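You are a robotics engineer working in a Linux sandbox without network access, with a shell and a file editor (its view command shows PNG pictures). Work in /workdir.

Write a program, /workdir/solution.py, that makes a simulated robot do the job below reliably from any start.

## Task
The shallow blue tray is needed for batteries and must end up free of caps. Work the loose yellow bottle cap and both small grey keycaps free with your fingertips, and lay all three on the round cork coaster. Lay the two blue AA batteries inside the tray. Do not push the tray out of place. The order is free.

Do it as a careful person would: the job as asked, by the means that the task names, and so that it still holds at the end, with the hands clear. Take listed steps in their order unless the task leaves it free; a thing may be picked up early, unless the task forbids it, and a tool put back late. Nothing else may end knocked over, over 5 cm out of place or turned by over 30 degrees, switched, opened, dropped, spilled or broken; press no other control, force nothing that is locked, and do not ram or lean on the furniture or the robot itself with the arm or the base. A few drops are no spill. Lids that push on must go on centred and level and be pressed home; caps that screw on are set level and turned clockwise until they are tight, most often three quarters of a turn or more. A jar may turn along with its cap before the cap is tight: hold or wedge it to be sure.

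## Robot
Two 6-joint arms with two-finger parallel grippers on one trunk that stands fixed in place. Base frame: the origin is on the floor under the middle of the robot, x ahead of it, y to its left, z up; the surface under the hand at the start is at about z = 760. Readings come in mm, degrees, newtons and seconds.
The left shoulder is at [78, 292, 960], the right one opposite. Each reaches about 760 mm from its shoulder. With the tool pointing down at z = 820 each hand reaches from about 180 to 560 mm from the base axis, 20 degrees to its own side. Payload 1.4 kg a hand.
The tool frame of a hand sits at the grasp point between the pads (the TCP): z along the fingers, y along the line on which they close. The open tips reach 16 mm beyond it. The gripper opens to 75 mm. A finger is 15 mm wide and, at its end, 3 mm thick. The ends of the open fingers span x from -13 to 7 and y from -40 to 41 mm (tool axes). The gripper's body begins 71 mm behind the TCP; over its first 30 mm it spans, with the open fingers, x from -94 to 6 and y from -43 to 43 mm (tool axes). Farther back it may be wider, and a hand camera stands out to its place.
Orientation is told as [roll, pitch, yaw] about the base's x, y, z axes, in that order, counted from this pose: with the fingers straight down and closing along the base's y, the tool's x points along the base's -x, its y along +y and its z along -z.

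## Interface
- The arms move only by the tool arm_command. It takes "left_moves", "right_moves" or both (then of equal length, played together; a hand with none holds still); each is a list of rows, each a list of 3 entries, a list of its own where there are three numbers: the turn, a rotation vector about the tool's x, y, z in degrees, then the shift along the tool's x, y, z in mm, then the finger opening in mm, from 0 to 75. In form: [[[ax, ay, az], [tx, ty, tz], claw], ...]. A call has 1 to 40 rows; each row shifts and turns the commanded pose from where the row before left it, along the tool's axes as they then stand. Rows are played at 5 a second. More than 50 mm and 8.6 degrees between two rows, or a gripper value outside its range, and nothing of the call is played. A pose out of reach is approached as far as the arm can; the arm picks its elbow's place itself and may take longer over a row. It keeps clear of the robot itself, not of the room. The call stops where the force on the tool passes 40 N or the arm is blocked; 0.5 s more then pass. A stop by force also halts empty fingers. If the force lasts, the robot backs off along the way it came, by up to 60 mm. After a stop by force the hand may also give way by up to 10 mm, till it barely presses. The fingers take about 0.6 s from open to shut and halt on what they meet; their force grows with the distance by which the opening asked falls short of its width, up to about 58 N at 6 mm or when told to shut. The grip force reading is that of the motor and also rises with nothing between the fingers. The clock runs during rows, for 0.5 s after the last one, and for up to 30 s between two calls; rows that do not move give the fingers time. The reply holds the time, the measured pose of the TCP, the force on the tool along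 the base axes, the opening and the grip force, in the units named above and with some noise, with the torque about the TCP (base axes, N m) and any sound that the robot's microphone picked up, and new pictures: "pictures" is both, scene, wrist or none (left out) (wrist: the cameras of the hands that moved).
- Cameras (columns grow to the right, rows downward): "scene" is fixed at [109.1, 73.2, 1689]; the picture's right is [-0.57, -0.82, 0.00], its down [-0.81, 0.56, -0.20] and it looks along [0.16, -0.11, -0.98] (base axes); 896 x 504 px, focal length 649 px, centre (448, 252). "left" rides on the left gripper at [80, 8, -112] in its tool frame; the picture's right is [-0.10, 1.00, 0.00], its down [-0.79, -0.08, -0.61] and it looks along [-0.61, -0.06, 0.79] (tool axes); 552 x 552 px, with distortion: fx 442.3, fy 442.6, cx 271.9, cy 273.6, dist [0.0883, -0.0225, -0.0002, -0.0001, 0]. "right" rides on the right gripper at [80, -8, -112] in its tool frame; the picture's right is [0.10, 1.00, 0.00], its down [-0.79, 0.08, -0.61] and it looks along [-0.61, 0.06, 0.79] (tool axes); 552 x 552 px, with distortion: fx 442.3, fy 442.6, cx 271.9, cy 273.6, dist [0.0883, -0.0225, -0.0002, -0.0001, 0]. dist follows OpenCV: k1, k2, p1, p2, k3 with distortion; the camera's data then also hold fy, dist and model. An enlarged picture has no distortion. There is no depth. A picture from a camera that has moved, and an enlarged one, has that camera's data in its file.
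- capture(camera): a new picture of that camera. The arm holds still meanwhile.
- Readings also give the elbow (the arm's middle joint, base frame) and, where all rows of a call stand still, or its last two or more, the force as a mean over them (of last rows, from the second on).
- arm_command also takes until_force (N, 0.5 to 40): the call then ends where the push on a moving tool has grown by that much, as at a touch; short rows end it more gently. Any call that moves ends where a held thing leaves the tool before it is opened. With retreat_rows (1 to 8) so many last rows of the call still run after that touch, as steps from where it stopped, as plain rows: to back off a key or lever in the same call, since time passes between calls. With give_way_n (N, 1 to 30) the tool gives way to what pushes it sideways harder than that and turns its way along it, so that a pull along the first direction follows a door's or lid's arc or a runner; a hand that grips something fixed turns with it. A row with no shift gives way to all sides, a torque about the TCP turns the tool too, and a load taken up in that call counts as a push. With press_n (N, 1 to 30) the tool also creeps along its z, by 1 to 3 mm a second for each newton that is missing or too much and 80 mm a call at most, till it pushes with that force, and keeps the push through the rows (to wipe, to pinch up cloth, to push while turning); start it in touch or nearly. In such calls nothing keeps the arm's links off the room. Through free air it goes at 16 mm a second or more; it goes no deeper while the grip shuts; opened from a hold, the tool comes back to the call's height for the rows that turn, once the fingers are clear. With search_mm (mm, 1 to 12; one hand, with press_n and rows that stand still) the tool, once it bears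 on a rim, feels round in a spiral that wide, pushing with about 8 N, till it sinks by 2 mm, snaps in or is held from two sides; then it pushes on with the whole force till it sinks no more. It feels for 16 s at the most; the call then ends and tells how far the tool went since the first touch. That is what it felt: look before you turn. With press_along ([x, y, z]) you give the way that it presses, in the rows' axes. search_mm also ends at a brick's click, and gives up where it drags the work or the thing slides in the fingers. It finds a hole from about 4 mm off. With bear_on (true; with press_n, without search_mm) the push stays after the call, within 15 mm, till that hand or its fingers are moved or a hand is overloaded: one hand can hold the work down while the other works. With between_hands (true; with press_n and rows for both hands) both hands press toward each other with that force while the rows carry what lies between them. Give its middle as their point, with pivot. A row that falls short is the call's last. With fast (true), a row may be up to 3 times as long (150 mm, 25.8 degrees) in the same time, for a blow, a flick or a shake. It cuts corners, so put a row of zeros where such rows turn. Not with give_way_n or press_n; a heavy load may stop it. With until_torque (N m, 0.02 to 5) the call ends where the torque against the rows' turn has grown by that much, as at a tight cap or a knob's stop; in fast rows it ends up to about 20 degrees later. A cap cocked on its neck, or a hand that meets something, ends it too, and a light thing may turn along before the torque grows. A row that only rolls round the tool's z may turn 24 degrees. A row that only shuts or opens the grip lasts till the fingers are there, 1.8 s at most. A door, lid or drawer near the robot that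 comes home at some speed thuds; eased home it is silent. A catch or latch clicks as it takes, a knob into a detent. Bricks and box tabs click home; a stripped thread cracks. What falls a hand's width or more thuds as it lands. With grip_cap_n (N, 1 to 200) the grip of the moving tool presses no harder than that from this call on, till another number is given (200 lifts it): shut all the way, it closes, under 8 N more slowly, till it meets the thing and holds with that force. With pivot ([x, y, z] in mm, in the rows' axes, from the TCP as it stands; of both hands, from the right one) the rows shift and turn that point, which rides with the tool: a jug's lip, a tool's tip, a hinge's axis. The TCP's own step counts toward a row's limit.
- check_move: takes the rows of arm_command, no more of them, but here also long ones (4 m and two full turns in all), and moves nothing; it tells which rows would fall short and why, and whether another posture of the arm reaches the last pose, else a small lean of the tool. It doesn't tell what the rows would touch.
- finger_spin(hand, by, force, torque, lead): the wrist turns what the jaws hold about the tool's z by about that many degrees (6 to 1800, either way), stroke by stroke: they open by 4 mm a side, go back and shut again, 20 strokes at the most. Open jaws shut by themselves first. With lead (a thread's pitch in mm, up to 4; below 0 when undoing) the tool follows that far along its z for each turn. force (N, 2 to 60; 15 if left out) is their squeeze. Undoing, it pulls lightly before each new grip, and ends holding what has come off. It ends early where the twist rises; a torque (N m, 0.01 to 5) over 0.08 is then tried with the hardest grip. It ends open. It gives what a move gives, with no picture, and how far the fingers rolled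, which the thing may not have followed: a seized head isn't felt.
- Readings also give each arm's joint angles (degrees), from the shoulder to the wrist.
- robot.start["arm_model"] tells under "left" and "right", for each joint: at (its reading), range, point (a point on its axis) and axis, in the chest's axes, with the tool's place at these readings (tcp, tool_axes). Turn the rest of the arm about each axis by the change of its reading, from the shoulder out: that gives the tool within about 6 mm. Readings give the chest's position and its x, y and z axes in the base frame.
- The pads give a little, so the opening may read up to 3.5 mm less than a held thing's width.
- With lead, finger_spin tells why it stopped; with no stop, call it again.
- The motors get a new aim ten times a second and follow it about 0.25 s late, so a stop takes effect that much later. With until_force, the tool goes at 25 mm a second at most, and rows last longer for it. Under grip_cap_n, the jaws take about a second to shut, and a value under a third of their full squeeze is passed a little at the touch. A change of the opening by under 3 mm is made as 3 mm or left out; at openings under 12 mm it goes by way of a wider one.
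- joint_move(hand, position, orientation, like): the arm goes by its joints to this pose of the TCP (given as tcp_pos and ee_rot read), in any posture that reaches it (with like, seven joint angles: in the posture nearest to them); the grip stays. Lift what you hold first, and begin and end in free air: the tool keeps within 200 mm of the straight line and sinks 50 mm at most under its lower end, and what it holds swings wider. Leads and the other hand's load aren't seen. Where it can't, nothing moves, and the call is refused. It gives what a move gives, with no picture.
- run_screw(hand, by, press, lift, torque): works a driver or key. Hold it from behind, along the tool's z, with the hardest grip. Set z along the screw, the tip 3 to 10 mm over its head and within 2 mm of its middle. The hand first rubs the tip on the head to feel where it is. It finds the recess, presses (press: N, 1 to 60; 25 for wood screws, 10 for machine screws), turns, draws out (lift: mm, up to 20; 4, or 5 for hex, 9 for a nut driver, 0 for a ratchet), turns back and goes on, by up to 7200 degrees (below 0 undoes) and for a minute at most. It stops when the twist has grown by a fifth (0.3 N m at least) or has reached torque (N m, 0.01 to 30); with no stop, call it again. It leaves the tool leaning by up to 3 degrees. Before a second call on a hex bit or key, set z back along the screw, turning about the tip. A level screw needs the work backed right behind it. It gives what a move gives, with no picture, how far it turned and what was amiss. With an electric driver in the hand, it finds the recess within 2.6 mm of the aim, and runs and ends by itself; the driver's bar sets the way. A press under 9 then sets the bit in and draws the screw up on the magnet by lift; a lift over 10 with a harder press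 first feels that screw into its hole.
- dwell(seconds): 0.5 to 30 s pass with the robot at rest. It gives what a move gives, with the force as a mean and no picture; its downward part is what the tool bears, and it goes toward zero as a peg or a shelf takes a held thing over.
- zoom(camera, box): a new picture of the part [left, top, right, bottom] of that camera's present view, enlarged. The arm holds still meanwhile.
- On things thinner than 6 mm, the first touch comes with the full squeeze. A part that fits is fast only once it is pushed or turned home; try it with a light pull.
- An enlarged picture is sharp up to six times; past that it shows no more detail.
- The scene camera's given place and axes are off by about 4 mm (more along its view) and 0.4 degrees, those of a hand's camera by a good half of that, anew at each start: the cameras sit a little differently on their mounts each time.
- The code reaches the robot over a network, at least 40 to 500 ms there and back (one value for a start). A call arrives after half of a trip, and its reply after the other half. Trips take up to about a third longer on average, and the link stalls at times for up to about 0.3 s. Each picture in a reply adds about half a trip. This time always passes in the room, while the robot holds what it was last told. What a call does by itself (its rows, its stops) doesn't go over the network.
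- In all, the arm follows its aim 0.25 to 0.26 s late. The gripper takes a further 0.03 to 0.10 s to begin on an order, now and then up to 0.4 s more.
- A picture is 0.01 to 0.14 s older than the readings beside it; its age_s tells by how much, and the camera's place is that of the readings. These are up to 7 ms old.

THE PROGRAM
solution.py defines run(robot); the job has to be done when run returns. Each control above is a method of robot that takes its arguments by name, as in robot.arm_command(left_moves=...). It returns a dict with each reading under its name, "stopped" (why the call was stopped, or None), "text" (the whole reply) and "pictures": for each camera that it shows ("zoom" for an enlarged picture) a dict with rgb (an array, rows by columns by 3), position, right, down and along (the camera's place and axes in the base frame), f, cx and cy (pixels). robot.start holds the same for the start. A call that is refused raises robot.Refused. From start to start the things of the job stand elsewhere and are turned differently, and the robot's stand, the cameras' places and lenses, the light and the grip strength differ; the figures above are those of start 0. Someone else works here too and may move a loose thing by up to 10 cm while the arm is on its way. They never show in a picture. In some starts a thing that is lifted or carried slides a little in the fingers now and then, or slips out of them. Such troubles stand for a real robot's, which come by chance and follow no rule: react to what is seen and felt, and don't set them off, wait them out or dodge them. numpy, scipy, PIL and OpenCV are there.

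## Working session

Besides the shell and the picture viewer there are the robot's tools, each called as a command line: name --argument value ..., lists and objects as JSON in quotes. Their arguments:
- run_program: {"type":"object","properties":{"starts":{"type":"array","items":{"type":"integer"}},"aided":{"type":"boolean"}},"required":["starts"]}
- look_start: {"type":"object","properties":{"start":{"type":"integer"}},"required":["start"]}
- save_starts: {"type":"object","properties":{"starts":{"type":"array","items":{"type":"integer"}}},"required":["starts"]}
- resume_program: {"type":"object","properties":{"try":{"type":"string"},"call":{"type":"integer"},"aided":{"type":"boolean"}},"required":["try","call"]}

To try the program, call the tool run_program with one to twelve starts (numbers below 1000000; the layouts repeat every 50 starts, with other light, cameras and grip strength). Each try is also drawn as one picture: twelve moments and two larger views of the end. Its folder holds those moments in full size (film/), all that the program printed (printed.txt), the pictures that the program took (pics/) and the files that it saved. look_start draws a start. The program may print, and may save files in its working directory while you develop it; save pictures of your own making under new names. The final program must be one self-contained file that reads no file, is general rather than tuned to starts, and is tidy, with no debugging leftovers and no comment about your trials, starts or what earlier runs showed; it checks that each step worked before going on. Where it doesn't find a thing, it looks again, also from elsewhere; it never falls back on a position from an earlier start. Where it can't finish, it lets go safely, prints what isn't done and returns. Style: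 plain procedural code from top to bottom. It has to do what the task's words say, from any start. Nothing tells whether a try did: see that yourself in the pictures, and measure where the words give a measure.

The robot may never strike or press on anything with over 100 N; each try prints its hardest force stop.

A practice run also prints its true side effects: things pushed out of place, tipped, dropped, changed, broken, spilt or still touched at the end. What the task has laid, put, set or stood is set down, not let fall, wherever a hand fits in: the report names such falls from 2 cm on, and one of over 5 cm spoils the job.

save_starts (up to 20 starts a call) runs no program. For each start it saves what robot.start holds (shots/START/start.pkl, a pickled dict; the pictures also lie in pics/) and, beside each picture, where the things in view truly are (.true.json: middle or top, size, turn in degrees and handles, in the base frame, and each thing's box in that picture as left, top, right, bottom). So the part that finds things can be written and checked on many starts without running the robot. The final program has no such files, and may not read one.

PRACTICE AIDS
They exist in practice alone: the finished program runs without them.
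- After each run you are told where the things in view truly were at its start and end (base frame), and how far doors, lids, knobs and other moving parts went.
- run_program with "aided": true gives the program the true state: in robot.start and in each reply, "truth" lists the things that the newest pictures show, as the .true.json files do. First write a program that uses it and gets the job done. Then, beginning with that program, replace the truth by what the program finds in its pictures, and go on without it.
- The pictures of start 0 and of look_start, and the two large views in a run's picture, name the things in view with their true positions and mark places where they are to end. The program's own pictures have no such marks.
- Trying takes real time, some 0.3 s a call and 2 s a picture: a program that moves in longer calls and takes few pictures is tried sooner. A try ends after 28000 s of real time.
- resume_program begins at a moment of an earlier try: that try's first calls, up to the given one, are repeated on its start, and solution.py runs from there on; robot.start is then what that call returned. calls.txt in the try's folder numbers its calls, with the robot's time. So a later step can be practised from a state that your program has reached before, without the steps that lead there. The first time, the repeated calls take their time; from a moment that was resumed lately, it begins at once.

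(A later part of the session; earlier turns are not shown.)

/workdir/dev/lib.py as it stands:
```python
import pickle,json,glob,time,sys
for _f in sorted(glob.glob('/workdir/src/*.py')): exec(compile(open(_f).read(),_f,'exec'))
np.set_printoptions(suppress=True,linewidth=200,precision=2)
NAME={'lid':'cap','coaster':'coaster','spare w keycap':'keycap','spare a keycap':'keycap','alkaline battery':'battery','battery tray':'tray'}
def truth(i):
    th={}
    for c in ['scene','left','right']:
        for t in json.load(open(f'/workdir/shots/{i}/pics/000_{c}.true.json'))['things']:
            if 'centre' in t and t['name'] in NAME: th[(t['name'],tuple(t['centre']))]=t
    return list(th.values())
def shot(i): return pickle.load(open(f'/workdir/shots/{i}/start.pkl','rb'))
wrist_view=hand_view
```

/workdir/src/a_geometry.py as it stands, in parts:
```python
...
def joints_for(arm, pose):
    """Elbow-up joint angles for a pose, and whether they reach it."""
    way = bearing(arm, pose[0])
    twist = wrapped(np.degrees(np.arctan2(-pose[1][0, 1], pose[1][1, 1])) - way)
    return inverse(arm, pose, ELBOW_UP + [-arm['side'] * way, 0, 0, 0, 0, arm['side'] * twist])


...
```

```bash
cd /workdir && export OMP_NUM_THREADS=1 OPENBLAS_NUM_THREADS=1 && awk '/> take battery/,/ V35 /' runs/028_start235/dev.txt | awk '/ V36 /{exit}1' | sed -E 's/ (coa|cap|key)\[[^]]*\][*?]?//g' | cut -c1-150; python - <<'P'
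import pickle
V=[l for l in pickle.load(open('runs/028_start235/log.pkl','rb')) if l[0]=='view']
for k in range(22,36):
    print(k,[( [round(x) for x in t['centre']],round(t['yaw'])) for t in V[k][3] or [] if t['name'] in('alkaline battery','battery tray') and 'centre' in t])
P
python dev/show.py 028_start235:24 028_start235:25 028_start235:26 028_start235:27 028_start235:28 028_start235:31 028_start235:32 028_start235:33 028_start235:35
```

```text
> take battery right yaw -52 lean 19 open 26.4 merit 5.4
  100 t176 move l [230. 310. 980.] err [-0.3 -0.2  1.5] F [2.3, 0.1, 1.2] w 75.0
  101 t179 move r [ 466.1 -158.1  836. ] err [3.8 0.  5. ] F [1.3, 0.0, 1.9] w 26.1
 V23 r - tra[493,-42,0] bat[465,-163,-52]* bat[524,-318,70]
  103 t182 move r [ 463.8 -160.7  818.5] err [-2.9 -1.5 -2.4] F [-3.2, -1.9, -0.4] w 26.1
  104 t183 move r [ 463.8 -160.7  801. ] err [-1.6 -1.5 -0.1] F [-0.9, -0.3, 0.8] w 26.1
 V24 r - tra[493,-42,0] bat[464,-162,-52]* bat[524,-318,70]
  106 t185 move r [ 462.7 -160.4  798. ] err [ 0.9 -0.9  2.2] F [0.4, -0.5, 1.0] w 26.1
  107 t186 move r [ 462.7 -160.4  794. ] err [-1.  -0.8 -0.6] F [4.7, 2.1, -0.5] w 26.1
  108 t187 move r [ 462.7 -160.4  788. ] err [-0.9  0.8 -0.9] F [-3.9, -2.9, 1.1] w 26.1
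  109 t188 move r [ 462.7 -160.4  784. ] err [-0.2  0.  -0.4] F [-0.2, 0.6, 0.8] w 26.1
  110 t189 move r [ 462.7 -160.4  781. ] err [1.9 0.6 0. ] F [-3.1, -0.6, 0.5] w 26.1
  111 t191 move r [ 462.7 -160.4  778. ] err [-0.3 -0.8 -0.7] F [-0.2, 0.0, 1.6] w 26.1
  112 t192 move r [ 462.7 -160.4  775. ] err [0.3 0.8 1.5] F [-4.1, -2.5, 1.6] w 26.1
  113 t193 move r [ 462.7 -160.4  772. ] err [2.9 2.1 4. ] F [-1.9, -1.3, 3.5] w 26.1
  fingers 0.0 -> 13.6 9.5 shift [-1.3 -0.7  0.4] tips -0.7
  115 t198 move r [ 464.3 -159.   802.4] err [-2.6 -0.2 -1.9] F [1.1, -0.8, -2.7] w 13.6
< take True
> lay
  116 t202 move r [489.9 -19.6 810.6] err [1.  1.6 2.3] F [-5.5, -5.2, 0.3] w 13.6
 V25 r G tra[487,-43,0]* bat[516,-319,69]
  118 t205 move r [483.9 -21.3 801.6] err [-3.2 -0.9 -5.1] F [4.8, 3.6, -2.6] w 13.6
  119 t206 move r [483.9 -21.3 797.6] err [-0.9  1.4 -1.1] F [5.0, 3.6, -2.2] w 13.6
  120 t207 move r [483.9 -21.3 791.6] err [-0.  -0.  -1.6] F [2.9, 2.0, 1.4] w 13.6
  121 t208 move r [483.9 -21.3 787.6] err [2.7 1.8 5.3] F [4.0, 4.3, -0.7] w 13.6
> inspect tray
  122 t210 move r [486.6 -19.4 812.1] err [-1.1 -1.2 -1.5] F [0.8, 0.5, -2.3] w 13.6
  123 t212 move r [477.7 -48.8 840.2] err [-0.4  0.1  0.6] F [-0.8, -0.2, 0.6] w 13.6
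 V26 r G tra[489,-45,0]* bat[517,-322,69]
< inspect None
  125 t218 move r [487.3 -43.3 810.6] err [-5.  -1.8 -9.7] F [2.6, 1.0, -1.6] w 13.6
 V27 r G tra[487,-45,0]* bat[517,-321,70]
  127 t221 move r [485.6 -42.5 801.6] err [-1.1 -0.1  0.8] F [3.8, 2.2, -0.6] w 13.6
  128 t222 move r [485.6 -42.5 797.6] err [3.5 3.  4.5] F [-4.4, -4.2, 0.1] w 13.6
  129 t223 move r [485.6 -42.5 797.6] err [-3.4 -2.5 -2.8] F [2.2, 1.6, 0.5] w 13.6
  130 t225 move r [485.6 -42.5 797.6] err [7.  4.6 8.8] F [5.2, 3.6, -0.1] w 13.6
  131 t226 move r [485.6 -42.5 797.6] err [ 0.3 -0.1 -2.9] F [-6.0, -4.1, 0.3] w 13.6
  132 t227 move r [485.6 -42.5 791.6] err [ 0.9 -0.5  0.5] F [3.8, 2.3, -1.8] w 13.6
  133 t229 move r [485.6 -42.5 787.6] err [-0.3 -0.3 -1.5] F [-4.3, -2.3, 0.0] w 13.6
  134 t230 move r [485.6 -42.5 784.6] err [2.1 1.7 3.7] F [-0.1, 1.3, 0.4] w 13.6
  135 t231 move r [485.6 -42.5 781.6] err [ 0.4 -0.   0.1] F [5.7, 5.1, -1.2] w 13.6
  fingers 21.4 -> 21.6 0.1 shift [-0.8  0.5 -0.5] tips 4.1
  137 t235 move r [485.2 -42.1 812.1] err [1.6 1.1 1.6] F [0.0, -0.8, -1.5] w 21.6
< lay True
> inspect battery
  138 t239 move r [469.1 -55.6 899.3] err [3.  1.  3.1] F [2.7, 0.9, -1.1] w 75.0
 V28 r G tra[492,-44,0]* bat[521,-320,70] bat[490,-43,-60]*
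< inspect None
> take battery right yaw 70 lean 5 open 26.4 merit 5.8
  140 t248 move r [ 521.2 -319.   835.4] err [-2.4  0.3  7.8] F [-4.1, 0.3, -0.7] w 26.4
 V29 r - tra[492,-44,0] bat[517,-321,70]* bat[490,-43,-60]
  142 t251 move r [ 517.2 -319.9  817.9] err [-0.1  0.9  1.5] F [-1.0, -0.3, 1.5] w 26.4
  143 t252 move r [ 517.2 -319.9  800.4] err [0.1 0.5 0.5] F [-0.4, 0.2, 1.9] w 26.4
 V30 r - tra[492,-44,0] bat[516,-322,69]* bat[490,-43,-60]
  145 t255 move r [ 516.6 -321.7  797.4] err [-0.4  0.7  0.6] F [-0.4, 0.1, 1.1] w 26.4
  146 t256 move r [ 516.6 -321.7  793.4] err [-1.8  0.5 -0.1] F [-4.5, 0.2, 0.0] w 26.4
  147 t257 move r [ 516.6 -321.7  793.4] err [-1.5 -0.9 -1.2] F [-5.5, 0.7, 0.7] w 26.4
  148 t258 move r [ 516.6 -321.7  787.4] err [1.6 0.7 0.1] F [-1.5, 0.0, 1.1] w 26.4
  149 t259 move r [ 516.6 -321.7  783.4] err [0.7 0.2 0.4] F [-1.3, 0.0, 2.6] w 26.4
  150 t260 move r [ 516.6 -321.7  780.4] err [1.2 0.4 0.4] F [0.0, 0.0, 1.5] w 26.4
  151 t261 move r [ 516.6 -321.7  777.4] err [ 0.1 -0.1 -0.7] F [-3.5, 0.5, 1.0] w 26.4
  152 t262 move r [ 516.6 -321.7  774.4] err [0.8 0.9 0.1] F [1.5, 0.3, 3.5] w 26.4
  153 t263 move r [ 516.6 -321.7  771.4] err [ 0.7 -0.9  2.3] F [-4.5, 0.1, 4.0] w 26.2
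  fingers 0.0 -> 13.6 11.9 shift [ 1.3 -0.4  1.2] tips -1.6
  155 t268 move r [ 518.6 -323.   800.9] err [-0.6 -0.4 -2.2] F [0.1, 0.5, -1.7] w 13.6
< take True
> lay
  156 t272 move r [477.1 -73.7 810. ] err [1.4 0.8 0.8] F [-0.2, -0.1, 0.9] w 13.6
 V31 r G tra[490,-44,0]* bat[489,-43,-60]
  158 t276 move r [471.9 -73.5 801. ] err [-1.2 -2.4 -4.5] F [4.9, 2.6, -1.3] w 13.6
  159 t277 move r [471.9 -73.5 797. ] err [-0.1 -0.5 -1. ] F [2.4, 1.8, -1.6] w 13.6
  160 t278 move r [471.9 -73.5 791. ] err [-0.7  0.5  0.4] F [-5.1, -3.6, 0.5] w 13.6
  161 t279 move r [471.9 -73.5 787. ] err [4.7 2.  3.6] F [1.2, 0.1, 1.3] w 13.6
  162 t280 move r [471.9 -73.5 784. ] err [4.8 1.4 3.8] F [4.4, 2.3, 2.8] w 13.8
  163 t281 move r [471.9 -73.5 781. ] err [4.4 2.7 5.4] F [3.1, 1.0, 3.7] w 13.8
  fingers 21.4 -> 21.8 0.1 shift [-1.6 -1.3 -1. ] tips 8.8
  165 t286 move r [474.7 -72.1 811.6] err [0.5 0.5 1.9] F [-0.3, -0.5, -1.3] w 21.8
< lay True
> inspect battery
  166 t288 move r [461.1 -80.9 899.3] err [-0.9 -1.  -0.6] F [1.8, 0.1, -0.8] w 75.0
 V32 r G tra[489,-43,0]* bat[488,-40,-59]* bat[482,-70,2]*
< inspect None
> take battery right yaw 2 lean 33r22 open 26.4 merit 0.0
  168 t297 move r [476.3 -74.5 844. ] err [1.2 0.5 1.7] F [4.2, 1.7, -2.4] w 26.6
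 V33 r G tra[488,-47,0]* bat[486,-44,-58]* bat[480,-73,1]?
< take False
> let_go
< let_go None
> inspect battery
  170 t300 move r [461.5 -83.6 899.3] err [-0.3  1.   2.9] F [-5.5, -3.8, -1.3] w 75.0
 V34 r G tra[488,-45,0]* bat[487,-42,-58]* bat[481,-72,-6]*
< inspect None
> take battery right yaw -6 lean 26r22 open 24.4 merit -0.9
  172 t310 move r [477.  -75.9 843.9] err [ 1.3 -0.1 -0.2] F [1.4, 0.8, -1.2] w 24.0
 V35 r G tra[486,-48,0]* bat[485,-45,-57]* bat[480,-74,-6]?
> take battery right yaw 0 lean 40r22 open 24.4 merit -0.2
  176 t323 move r [473.1 -76.6 843.1] err [ 1.3 -0.7 -1.6] F [6.3, 2.3, -1.9] w 25.0
 V37 r G tra[483,-48,0]* bat[481,-45,-58]* bat[476,-74,0]?
< take False
> let_go
< let_go None
> inspect battery
  178 t327 move r [457.4 -84.3 899.3] err [0.3 1.  1.3] F [-5.5, -4.0, -2.1] w 75.0
 V38 r G tra[484,-46,0]* bat[483,-42,-58]* bat[478,-71,-9]*
< inspect None
> take battery right yaw -9 lean 33r22 open 26.4 merit -1.3
  180 t337 move r [471.8 -74.2 844. ] err [-0.9 -0.1 -0.5] F [4.4, 2.1, -0.1] w 26.6
 V39 r G tra[482,-49,0]* bat[481,-46,-57]* bat[476,-74,-9]?
< take False
> let_go
< let_go None
> inspect battery
  182 t341 move r [457.3 -84.6 899.3] err [ 1.1 -1.1  1.5] F [-5.6, -3.2, -1.8] w 75.0
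 V40 r G tra[484,-45,0]* bat[483,-42,-58]* bat[477,-72,1]*
< inspect None
> take battery right yaw 1 lean 26r22 open 26.4 merit -0.2
  184 t350 move r [473.2 -76.6 844.3] err [ 1.  -0.6 -1.6] F [4.9, 4.4, 0.1] w 26.1
 V41 r G tra[481,-49,0]* bat[479,-46,-59]* bat[474,-75,0]?
< take False
> let_go
< let_go None
> inspect battery
  186 t354 move r [455.9 -85.3 899.3] err [-1.6 -0.3  0.5] F [-10.3, -6.8, -2.2] w 74.9
 V42 r G tra[483,-47,0]* bat[483,-43,-58]* bat[477,-72,-7]*
< inspect None
> take battery right yaw -7 lean 40r22 open 26.4 merit -1.5
  188 t364 move r [469.8 -75.6 843.4] err [-0.4  0.2 -1.2] F [3.9, 2.3, -1.9] w 26.2
 V43 r G tra[480,-51,0]* bat[478,-48,-58]* bat[473,-77,-8]?
< take False
> let_go
< let_go None
> inspect battery
  190 t368 move r [454.8 -87.2 899.3] err [ 0.4 -0.1  0.9] F [-6.2, -5.1, -1.7] w 75.0
 V44 r G tra[482,-46,0]* bat[481,-43,-58]* bat[476,-73,-4]*
< inspect None
> take battery right yaw -4 lean 19r22 open 26.4 merit -0.7
  192 t378 move r [473.  -77.8 844.3] err [ 0.2 -0.3 -2.2] F [4.0, 2.5, -1.6] w 26.2
 V45 r G tra[480,-49,0]* bat[478,-47,-58]* bat[472,-74,-10]*
  194 t381 move r [468.9 -78.7 826.8] err [-0.1  1.3 -0.2] F [-0.4, 0.0, 0.6] w 26.2
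  195 t382 move r [468.9 -78.7 809.3] err [ 2.2  0.3 -0.5] F [-1.2, -0.1, 1.7] w 26.2
 V46 r G tra[479,-50,0]* bat[477,-47,-59]* bat[471,-74,-10]
  197 t385 move r [468.9 -78.7 826.8] err [ 0.5 -0.6 -0.3] F [3.5, 1.6, -3.2] w 26.2
 V47 r G tra[478,-50,0]* bat[477,-47,-58]* bat[471,-74,-10]?
< take False
> let_go
< let_go None
> inspect battery
  199 t389 move r [452.  -84.7 899.3] err [-1.2 -0.6  1.8] F [-5.3, -2.5, -1.1] w 74.9
 V48 r G tra[482,-48,0]* bat[481,-44,-59]* bat[476,-74,-4]*
< inspect None
> take battery right yaw -4 lean 12r22 open 26.4 merit -1.5
  201 t398 move r [474.6 -79.1 844.2] err [ 0.4 -0.5 -1.7] F [4.5, 1.7, -0.6] w 25.9
 V49 r G tra[480,-49,0]* bat[479,-47,-59]* bat[474,-76,-5]?
< take False
> let_go
< let_go None
> inspect battery
  203 t402 move r [455.7 -85.9 899.3] err [-2.6  2.   1.6] F [-9.5, -5.4, -2.8] w 74.4
 V50 r G tra[483,-48,0]* bat[482,-44,-58]* bat[476,-74,0]*
< inspect None
> take battery right yaw 0 lean 40r15 open 22.4 merit -1.1
  205 t412 move r [469.2 -76.9 841.7] err [-0.8 -1.  -1.2] F [4.6, 2.6, -0.3] w 22.7
 V51 r G tra[478,-52,0]* bat[476,-49,-58]* bat[471,-78,0]?
< take False
> let_go
< let_go None
> inspect battery
  207 t416 move r [452.4 -88.  899.3] err [ 1.  -2.7  0.8] F [-4.7, -2.6, -1.0] w 75.0
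 V52 r G tra[481,-48,0]* bat[480,-44,-58]* bat[475,-74,-6]*
< inspect None
> take battery right yaw -6 lean 40r15 open 20.4 merit -1.6
  209 t425 move r [467.9 -76.5 841.4] err [ 0.   1.3 -0.1] F [3.8, 2.3, -1.7] w 20.6
 V53 r G tra[476,-51,0]* bat[474,-48,-58]* bat[470,-77,-6]
< take False
> let_go
< let_go None
> inspect battery
  211 t429 move r [451.1 -87.2 899.3] err [-0.5 -1.8  0.8] F [-10.5, -5.1, -2.6] w 75.0
 V54 r G tra[481,-49,0]* bat[480,-46,-59]* bat[475,-75,-6]?
  213 t433 move r [ 463.  -105.6  897. ] err [-0.5 -0.6 -2.2] F [4.5, 2.9, 0.5] w 75.0
 V55 r G tra[482,-48,0]* bat[481,-45,-59]* bat[473,-74,-8]*
< inspect None
> take battery right yaw -8 lean 26r22 open 26.4 merit -0.2
  215 t444 move r [468.3 -78.3 844.3] err [ 2.  -0.5 -0.6] F [5.2, 2.2, -0.6] w 26.6
 V56 r G tra[477,-51,0]* bat[475,-49,-58]* bat[467,-78,-8]?
< take False
> let_go
< let_go None
> inspect battery
  217 t447 move r [449.  -87.8 899.3] err [0.2 0.3 1.2] F [-2.1, -0.9, -1.3] w 75.0
 V57 r G tra[480,-48,0]* bat[479,-45,-59]* bat[474,-73,-9]*
< inspect None
> take battery right yaw -9 lean 19r22 open 26.4 merit -1.6
  219 t457 move r [470.6 -77.4 844.3] err [ 0.6 -1.8 -1. ] F [4.2, 2.6, -0.2] w 26.6
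 V58 r G tra[477,-51,0]* bat[475,-48,-58]* bat[470,-76,-10]?
< take False
> let_go
< let_go None
> inspect battery
  221 t461 move r [451.7 -86.  899.3] err [-0.6  2.   0.4] F [-3.4, -2.7, -0.9] w 75.0
 V59 r G tra[481,-49,0]* bat[480,-46,-58]* bat[475,-75,-5]*
< inspect None
> take battery right yaw -5 lean 33r15 open 22.4 merit -1.8
  223 t470 move r [469.1 -77.7 842.2] err [-0.   0.5  0.2] F [3.8, 3.0, -0.4] w 22.1
 V60 r G tra[477,-53,0]* bat[475,-50,-58]* bat[471,-79,-6]?
< take False
> let_go
< let_go None
> inspect battery
  225 t474 move r [452.1 -89.6 899.3] err [ 0.2 -0.8  1.7] F [-5.4, -3.3, -1.3] w 75.0
 V61 r G tra[480,-47,0]* bat[479,-44,-58]* bat[474,-74,-6]?
  227 t478 move r [ 462.1 -104.3  897. ] err [-0.  -1.2 -2. ] F [5.3, 2.3, 0.3] w 75.0
 V62 r G tra[482,-49,0]* bat[480,-46,-58]* bat[472,-75,-7]*
< inspect None
> take battery right yaw -7 lean 33r22 open 26.4 merit -0.3
  229 t488 move r [466.5 -79.  844. ] err [ 1.5 -0.1 -0.6] F [3.0, 2.8, -0.9] w 26.2
 V63 r G tra[475,-53,0]* bat[473,-50,-57]* bat[465,-79,-8]?
< take False
> let_go
< let_go None
> inspect battery
  231 t492 move r [446.8 -89.4 899.3] err [ 0.1 -0.1  2.2] F [-5.1, -3.3, -1.6] w 75.0
 V64 r G tra[479,-48,0]* bat[478,-45,-58]* bat[473,-75,-4]*
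< inspect None
> take battery right yaw -4 lean 40r8 open 20.4 merit -1.6
  233 t502 move r [466.1 -75.8 840.3] err [ 0.6 -0.8 -0.8] F [4.1, 2.1, -0.5] w 20.3
 V65 r G tra[474,-52,0]* bat[472,-50,-58]* bat[468,-79,-5]?
< take False
> let_go
< let_go None
> inspect battery
  235 t506 move r [449.4 -89.3 899.3] err [0.6 1.2 0.8] F [-0.9, -0.7, 0.2] w 74.9
 V66 r G tra[480,-50,0]* bat[479,-47,-58]* bat[474,-77,-5]?
  237 t509 move r [ 462.  -106.9  897. ] err [-0.1 -0.6 -1.6] F [5.1, 3.4, 0.4] w 74.9
 V67 r G tra[480,-49,0]* bat[479,-46,-57]* bat[471,-75,-8]*
< inspect None
> take battery right yaw -8 lean 40 open 20.4 merit -0.7
  239 t520 move r [464.4 -74.2 838.6] err [-0.7 -0.8  0.1] F [3.9, 3.1, -0.7] w 20.5
 V68 r G tra[474,-53,0]* bat[473,-50,-57]* bat[465,-79,-8]?
< take False
> let_go
< let_go None
> inspect battery
  241 t524 move r [446.7 -89.4 899.3] err [-1.4 -1.1  3.4] F [0.3, 0.5, 1.0] w 74.6
 V69 r G tra[480,-50,0]* bat[479,-47,-58]* bat[474,-77,-5]*
< inspect None
> take battery right yaw -5 lean 26r22 open 24.4 merit -1.9
  243 t534 move r [469.7 -81.3 843.9] err [ 0.9  0.3 -0.6] F [5.0, 3.5, -0.6] w 24.6
 V70 r G tra[474,-53,0]* bat[472,-50,-58]* bat[468,-79,-4]?
< take False
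> let_go
< let_go None
> inspect battery
  245 t537 move r [449.8 -89.5 899.3] err [-0.2 -0.5  0.2] F [-9.3, -4.7, -2.0] w 75.0
 V71 r G tra[479,-49,0]* bat[478,-46,-58]* bat[472,-75,0]*
< inspect None
> take battery right yaw -0 lean 40r22 open 24.4 merit -0.3
  247 t548 move r [465.5 -79.6 843.1] err [ 1.   0.3 -0.8] F [6.3, 4.0, -1.5] w 24.3
 V72 r G tra[473,-55,0]* bat[471,-52,-58]* bat[466,-81,-1]
< take False
> let_go
< let_go None
> inspect battery
  249 t552 move r [447.1 -91.3 899.3] err [-0.6  0.1  0.7] F [-4.1, -2.4, -0.9] w 75.0
 V73 r G tra[478,-49,0]* bat[477,-45,-58]* bat[471,-75,0]?
  251 t555 move r [ 459.2 -105.6  897. ] err [ 0.3 -0.2 -1.3] F [-0.3, 0.6, 0.1] w 75.0
 V74 r G tra[480,-49,0]* bat[478,-47,-58]* bat[470,-75,-8]*
< inspect None
> take battery right yaw -8 lean 40r22 open 24.4 merit -0.2
  253 t566 move r [462.9 -78.8 843.1] err [0.3 0.8 1. ] F [7.1, 2.4, -2.4] w 24.2
 V75 r G tra[470,-54,0]* bat[468,-51,-57]* bat[461,-80,-8]
< take False
> let_go
< let_go None
> inspect battery
  255 t570 move r [442.5 -90.1 899.3] err [-0.5 -0.9  0.2] F [-5.5, -3.0, -1.8] w 74.7
 V76 r G tra[476,-49,0]* bat[476,-45,-58]* bat[467,-75,-8]?
  257 t574 move r [ 455.5 -105.3  897. ] err [-0.1 -1.  -3.1] F [1.6, 1.7, -0.9] w 74.7
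 V77 r G tra[478,-50,0]* bat[477,-47,-57]* bat[470,-76,-8]*
< inspect None
> take battery right yaw -8 lean 40r22 open 24.4 merit -1.4
  259 t585 move r [462.4 -79.5 843.1] err [-0.3  0.5 -0.1] F [4.2, 1.0, -1.4] w 24.0
 V78 r G tra[470,-54,0]* bat[469,-51,-57] bat[462,-80,-8]
< take False
> let_go
< let_go None
> inspect battery
  261 t589 move r [443.1 -90.1 899.3] err [ 0.2 -0.2  0.6] F [-4.9, -3.5, -1.8] w 74.6
 V79 r G tra[476,-48,0]* bat[475,-45,-58]* bat[470,-74,-8]*
< inspect None
> take battery right yaw -8 lean 5r22 open 26.4 merit -2.3
  263 t599 move r [470.  -78.7 843.8] err [ 0.8 -0.6 -0.9] F [0.4, -0.3, 1.4] w 26.7
 V80 r G tra[475,-50,0]* bat[473,-48,-60]* bat[465,-78,0]*
< take False
> let_go
< let_go None
> take battery right yaw 0 lean 26r22 open 24.4 merit 0.1
  265 t608 move r [461.4 -82.9 843.9] err [-0.6  0.2 -0.9] F [3.1, 0.9, -2.3] w 23.7
 V81 r G tra[471,-51,0]* bat[469,-48,-57]* bat[462,-79,1]?
< take False
> let_go
< let_go None
> inspect battery
  267 t611 move r [443.5 -89.4 899.3] err [-0.8 -0.  -0.5] F [-5.8, -4.0, -1.9] w 75.0
 V82 r G tra[477,-50,0]* bat[476,-47,-58]* bat[471,-76,-6]*
< inspect None
> take battery right yaw -6 lean 26r15 open 24.4 merit -2.1
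  269 t621 move r [466.7 -78.9 842.8] err [-0.3  1.2 -1.9] F [5.2, 1.7, -0.8] w 24.3
 V83 r G tra[473,-54,0]* bat[472,-51,-57]* bat[467,-80,-6]?
< take False
> let_go
< let_go None
> inspect battery
  271 t624 move r [448.4 -90.5 899.3] err [ 0.2 -1.3  1.3] F [-6.3, -2.9, -0.6] w 75.0
 V84 r G tra[477,-49,0]* bat[476,-46,-58]* bat[471,-75,-5]*
< inspect None
> take battery right yaw -5 lean 33r22 open 22.4 merit -2.3
  273 t634 move r [465.6 -79.4 843.2] err [ 0.7 -0.3 -0.7] F [5.1, 1.6, -0.9] w 22.2
 V85 r G tra[472,-54,0]* bat[470,-52,-57]* bat[466,-81,-6]?
< take False
> let_go
< let_go None
> inspect battery
  275 t638 move r [447.3 -90.8 899.3] err [2.1 0.6 0.8] F [-5.8, -2.6, -1.1] w 74.9
 V86 r G tra[477,-49,0]* bat[476,-46,-58]* bat[471,-75,-5]?
  277 t642 move r [ 459.6 -105.6  897. ] err [ 0.5 -1.8 -1.4] F [1.4, 0.6, -0.2] w 74.9
 V87 r G tra[478,-50,0]* bat[477,-47,-58]* bat[469,-76,-7]*
< inspect None
> take battery right yaw -7 lean 12r22 open 26.4 merit -1.1
  279 t652 move r [467.6 -81.  844.2] err [-1.1  1.3 -1.5] F [4.8, 2.5, -1.0] w 25.9
 V88 r G tra[474,-52,0]* bat[472,-49,-57]* bat[465,-80,0]*
< take False
> let_go
< let_go None
> let_go
< let_go None
> let_go
< let_go None
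  281 t657 move r [ 230. -310.  980.] err [-2.6 -0.9  1.8] F [0.1, 0.9, -0.2] w 74.4
22 [([474, -168, 767], 128), ([530, -319, 767], 70), ([500, -50, 767], 180)]
23 [([474, -168, 767], 128), ([530, -319, 767], 70), ([500, -50, 767], 180)]
24 [([474, -168, 767], 128), ([530, -319, 767], 70), ([500, -50, 767], 180)]
25 [([505, -27, 803], -179), ([530, -319, 767], 70), ([500, -50, 767], 180)]
26 [([489, -53, 830], -148), ([530, -319, 767], 70), ([500, -50, 767], 180)]
27 [([496, -53, 790], 120), ([530, -319, 767], 70), ([500, -50, 767], 180)]
28 [([502, -47, 771], 120), ([530, -319, 767], 70), ([503, -48, 767], 180)]
29 [([502, -47, 771], 120), ([530, -319, 767], 70), ([503, -48, 767], 180)]
30 [([502, -47, 771], 120), ([530, -319, 767], 70), ([503, -48, 767], 180)]
31 [([502, -47, 771], 120), ([494, -78, 803], 0), ([503, -48, 767], 180)]
32 [([501, -45, 771], 122), ([491, -77, 776], -1), ([503, -48, 767], 180)]
33 [([501, -45, 771], 122), ([491, -77, 776], -1), ([503, -48, 767], 180)]
34 [([501, -45, 771], 122), ([491, -77, 776], -1), ([503, -48, 767], 180)]
35 [([501, -45, 771], 122), ([491, -77, 776], -1), ([503, -48, 767], 180)]
028_start235:24 bat[464, -162, -52] q0.75 s0.67 a0.78 v1.00
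028_start235:25 
028_start235:26 
028_start235:27 
028_start235:28 bat[490, -43, -60] q0.96 s0.88 a0.99 v1.00
028_start235:31 
028_start235:32 bat[488, -40, -59] q0.97 s0.89 a0.94 v1.00; bat[482, -70, 2] q0.48 s0.54 a0.92 v1.00; key[465, -68, -7] q0.58 s0.45 a0.86 v1.00
028_start235:33 bat[486, -44, -58] q0.94 s0.81 a0.88 v1.00; key[594, -155, -8] q0.56 s0.49 a0.98 v1.00; key[596, 26, -40] q0.48 s0.54 a0.37 v1.00
028_start235:35 bat[485, -45, -57] q0.96 s0.91 a0.90 v1.00; key[498, -60, 30] q0.46 s0.50 a0.69 v1.00
```

View /workdir/dev/v.png

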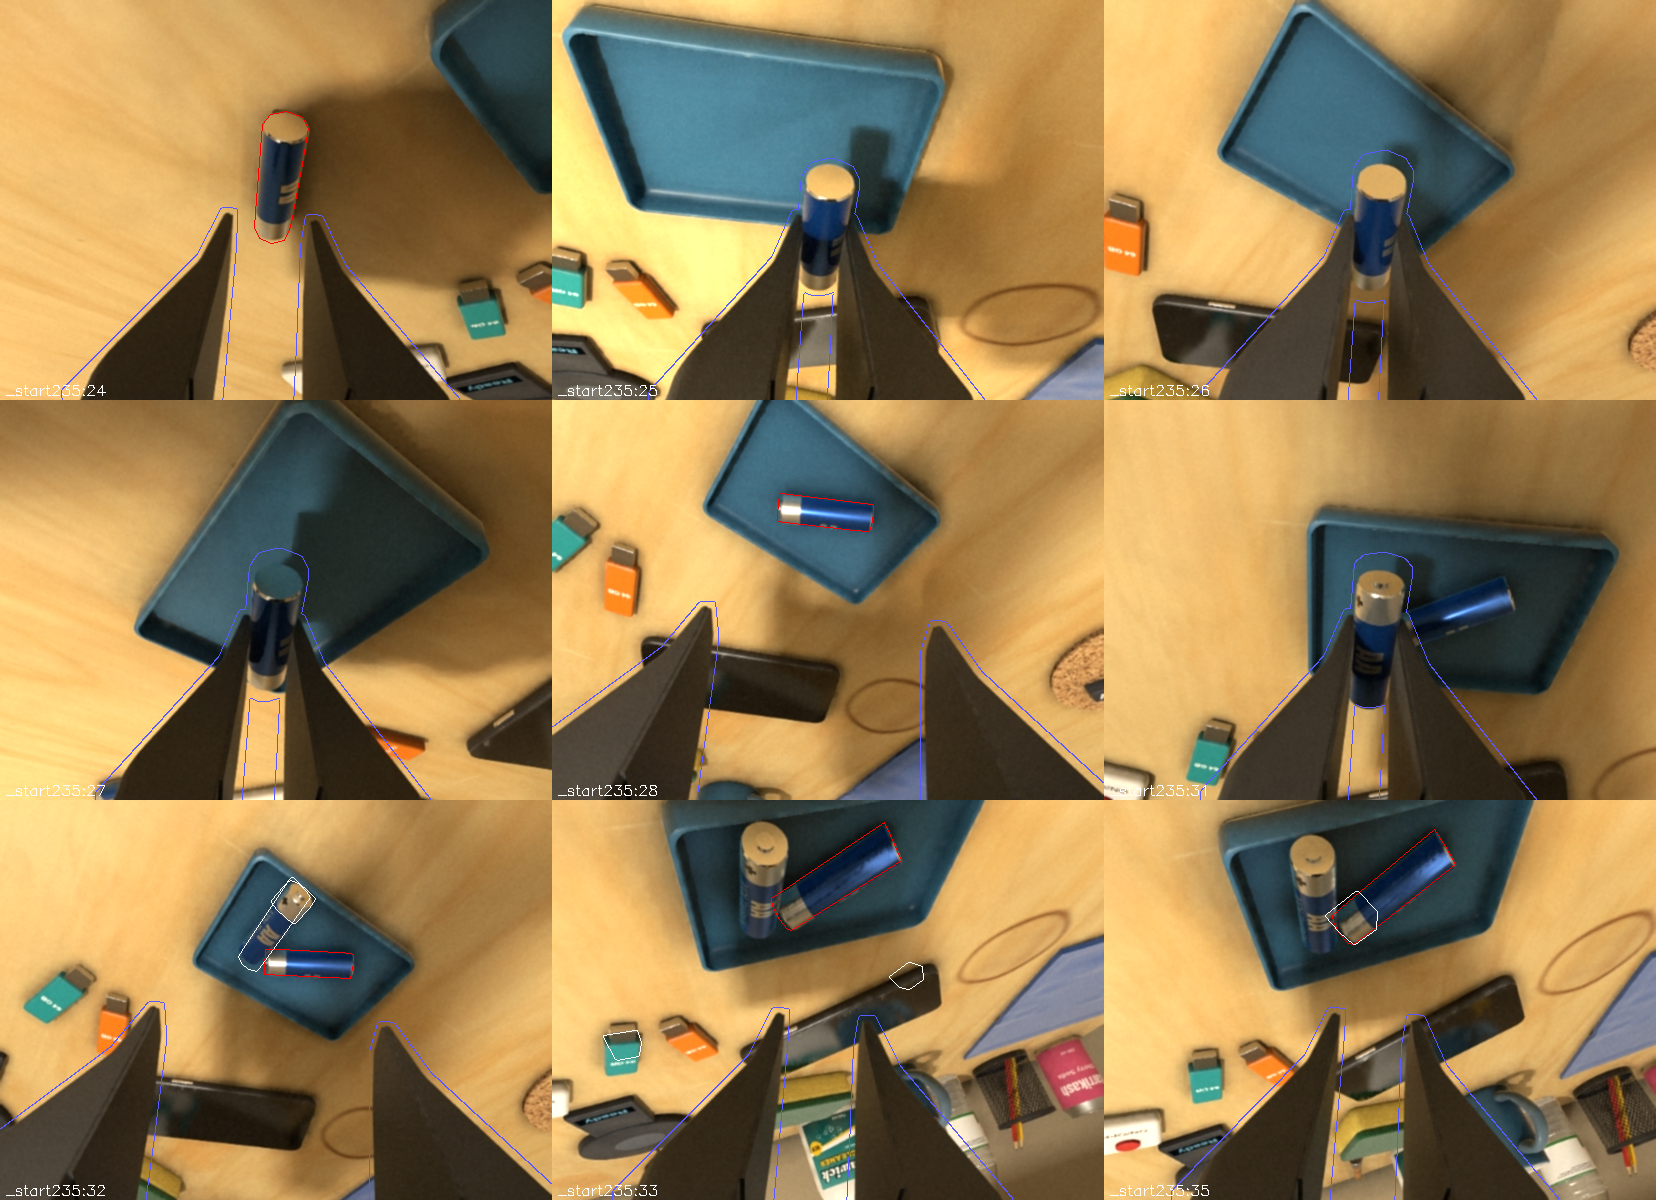

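```bash
cd /workdir && export OMP_NUM_THREADS=1 OPENBLAS_NUM_THREADS=1 && python - <<'P'
exec(open('dev/lib.py').read())
L=pickle.load(open('runs/028_start235/log.pkl','rb'))
arm=None;n=0
for l in L:
    if l[0]=='view':
        n+=1
        if l[1]['name']=='right': arm=l[1]
        if 25<=n<=33: print('V',n-1)
    if l[0]=='move' and (26<=n<=28 or n==32) and l[1]=='right':
        _,name,pose,q0,q1,aim,sag,off,F=l
        w=joints_for(arm,pose)[0]-off
        print('chg',(w-q0)[:4],'lead',(aim-w)[:4],'err',(q1-w)[:4],'aim-q',(aim-q1)[:4],'sag',sag[:4],'q',q1[1:4].round())
P
```

```text
V 24
V 25
chg [ 0.29 -0.53  3.85 -3.17] lead [ 0.24 -0.77  0.54 -0.58] err [0.06 0.5  0.15 0.21] aim-q [ 0.18 -1.27  0.39 -0.79] sag [ 0.07 -0.32  0.02 -0.35] q [53. 68. 39.]
chg [-0.06 -0.18  0.2  -0.88] lead [ 0.24 -1.    0.47 -0.68] err [ 0.2   0.25 -0.22  0.09] aim-q [ 0.04 -1.25  0.7  -0.77] sag [ 0.07 -0.43  0.12 -0.39] q [53. 68. 38.]
chg [-0.2   0.24  0.72 -1.08] lead [-0.08  0.25  0.57 -0.72] err [ 0.03 -0.19  0.79 -0.9 ] aim-q [-0.11  0.44 -0.21  0.18] sag [ 0.06 -0.35 -0.15 -0.12] q [53. 69. 37.]
chg [-0.03  0.53 -0.48  0.25] lead [-0.08  0.33 -0.6   0.21] err [-0.   -0.26 -0.7   0.35] aim-q [-0.08  0.59  0.1  -0.13] sag [ 0.06 -0.23  0.12 -0.27] q [54. 68. 37.]
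chg [-0.   -1.48 -1.78  3.26] lead [-0.08 -0.91 -0.33  0.06] err [-0.04 -0.18  0.66 -0.35] aim-q [-0.04 -0.73 -0.99  0.4 ] sag [ 0.06 -0.15 -0.15 -0.12] q [52. 67. 40.]
chg [ -3.07   1.98 -10.94  15.31] lead [-0.09  0.53 -0.6   0.21] err [-0.   -0.54  0.87 -0.63] aim-q [-0.09  1.07 -1.47  0.85] sag [ 0.06  0.04 -0.36  0.09] q [53. 57. 55.]
V 26
chg [ 1.4   5.54 -3.78  9.5 ] lead [ 0.21  0.72 -0.81  0.42] err [0.17 0.95 0.45 0.14] aim-q [ 0.04 -0.23 -1.25  0.29] sag [ 0.06 -0.17 -0.51  0.04] q [60. 54. 64.]
V 27
chg [ 0.15 -1.02  1.64 -2.28] lead [ 0.21 -0.85 -0.06 -0.29] err [ 0.08 -0.4   0.6  -0.22] aim-q [ 0.13 -0.45 -0.67 -0.06] sag [ 0.02  0.01 -0.78  0.14] q [58. 56. 62.]
chg [-0.08  0.65 -0.15 -0.47] lead [ 0.21  0.69 -1.23 -0.19] err [ 0.09 -0.38 -0.3  -0.47] aim-q [ 0.12  1.07 -0.93  0.28] sag [ 0.02  0.18 -0.65  0.36] q [59. 55. 61.]
chg [-0.09  0.38  0.3   0.47] lead [-0.13  0.86 -0.2   0.69] err [-0.    0.09  0.5   0.32] aim-q [-0.12  0.77 -0.69  0.37] sag [ 0.02  0.14 -0.87  0.21] q [59. 56. 62.]
chg [ 0.   -0.09 -0.5  -0.32] lead [-0.13 -0.54 -1.32 -0.12] err [ 0.05 -0.17 -1.69  0.16] aim-q [-0.18 -0.37  0.37 -0.28] sag [ 0.02  0.22 -0.6   0.14] q [59. 54. 61.]
chg [-0.05  0.17  1.69 -0.16] lead [-0.13  0.9  -0.15 -0.19] err [-0.01  0.49 -0.27 -0.07] aim-q [-0.12  0.4   0.12 -0.12] sag [ 0.02 -0.   -0.48  0.17] q [60. 55. 61.]
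chg [ 0.01 -0.1   0.9  -0.96] lead [-0.13 -0.68 -0.03 -0.16] err [-0.08 -0.01 -0.08 -0.02] aim-q [-0.05 -0.67  0.05 -0.14] sag [ 0.02  0.   -0.44  0.18] q [59. 56. 60.]
chg [ 0.08  0.29  0.47 -0.65] lead [-0.13  0.68  0.01 -0.15] err [-0.06 -0.21  0.76 -0.7 ] aim-q [-0.07  0.89 -0.76  0.55] sag [ 0.02  0.1  -0.71  0.45] q [59. 57. 59.]
chg [ 0.06  0.43 -0.49  0.21] lead [-0.13  0.78 -1.16  0.78] err [ 0.07  0.62 -2.06  1.48] aim-q [-0.19  0.15  0.89 -0.7 ] sag [ 0.02  0.1  -0.71  0.45] q [61. 55. 61.]
chg [-0.07 -0.4   2.32 -1.97] lead [-0.13 -0.58 -0.26  0.12] err [-0.01  0.33 -0.66  0.49] aim-q [-0.11 -0.91  0.4  -0.37] sag [ 0.02  0.1  -0.71  0.45] q [60. 57. 59.]
chg [-0.   -1.94 -3.41  5.34] lead [-0.07 -0.58 -1.16  0.78] err [ 0.    0.45 -1.25  0.69] aim-q [-0.07 -1.04  0.08  0.09] sag [ 0.02 -0.11 -0.44  0.18] q [59. 52. 65.]
chg [-1.84 -9.53 -1.42 -0.09] lead [-0.13 -0.79 -0.89 -0.15] err [-0.07 -0.24 -0.26 -0.41] aim-q [-0.05 -0.54 -0.63  0.26] sag [ 0.05 -0.02 -0.44  0.18] q [49. 50. 65.]
V 28
V 29
V 30
V 31
chg [ 0.36 -0.38  3.36 -2.33] lead [ 0.11 -0.59 -0.15 -0.05] err [-0.14  0.4   0.34 -0.16] aim-q [ 0.25 -0.98 -0.49  0.11] sag [ 0.02 -0.08 -0.75  0.35] q [57. 60. 54.]
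chg [ 0.14 -0.11  0.05 -0.51] lead [ 0.17 -0.76 -0.54  0.02] err [-0.02  0.08  0.07 -0.07] aim-q [ 0.19 -0.85 -0.61  0.09] sag [ 0.03 -0.12 -0.75  0.39] q [57. 61. 53.]
chg [ 0.02  0.36  0.48 -0.93] lead [ 0.17  0.56 -0.3   0.06] err [ 0.09 -0.37  0.59 -0.41] aim-q [ 0.09  0.93 -0.89  0.46] sag [ 0.03  0.04 -1.02  0.57] q [57. 62. 52.]
chg [-0.09  0.68 -0.25 -0.25] lead [-0.12  0.72 -1.47  0.24] err [-0.03  0.28 -1.45  0.47] aim-q [-0.09  0.44 -0.02 -0.23] sag [ 0.05 -0.08 -0.75  0.36] q [58. 60. 52.]
chg [ 0.03 -0.04  1.69 -0.95] lead [-0.12  0.48 -0.3   0.03] err [-0.13 -0.11 -0.76 -0.11] aim-q [0.01 0.6  0.46 0.14] sag [ 0.05 -0.08 -0.75  0.36] q [58. 61. 51.]
chg [ 0.13  0.36  0.99 -0.36] lead [ 0.2   0.6  -0.3   0.03] err [ 0.05 -0.31 -0.76  0.  ] aim-q [0.15 0.9  0.46 0.03] sag [ 0.05 -0.08 -0.75  0.36] q [58. 61. 51.]
chg [-0.   -1.86 -2.57  4.43] lead [ 0.08 -0.76 -1.2   0.69] err [ 0.03 -0.21 -0.05  0.03] aim-q [ 0.05 -0.55 -1.15  0.66] sag [ 0.05  0.01 -0.73  0.34] q [56. 59. 55.]
chg [  1.44 -12.29   2.47   5.21] lead [ 0.2  -0.67 -0.28  0.67] err [-0.01  0.33 -0.43  0.65] aim-q [ 0.2  -1.    0.15  0.03] sag [ 0.05 -0.11 -0.57  0.13] q [44. 61. 61.]
V 32
```

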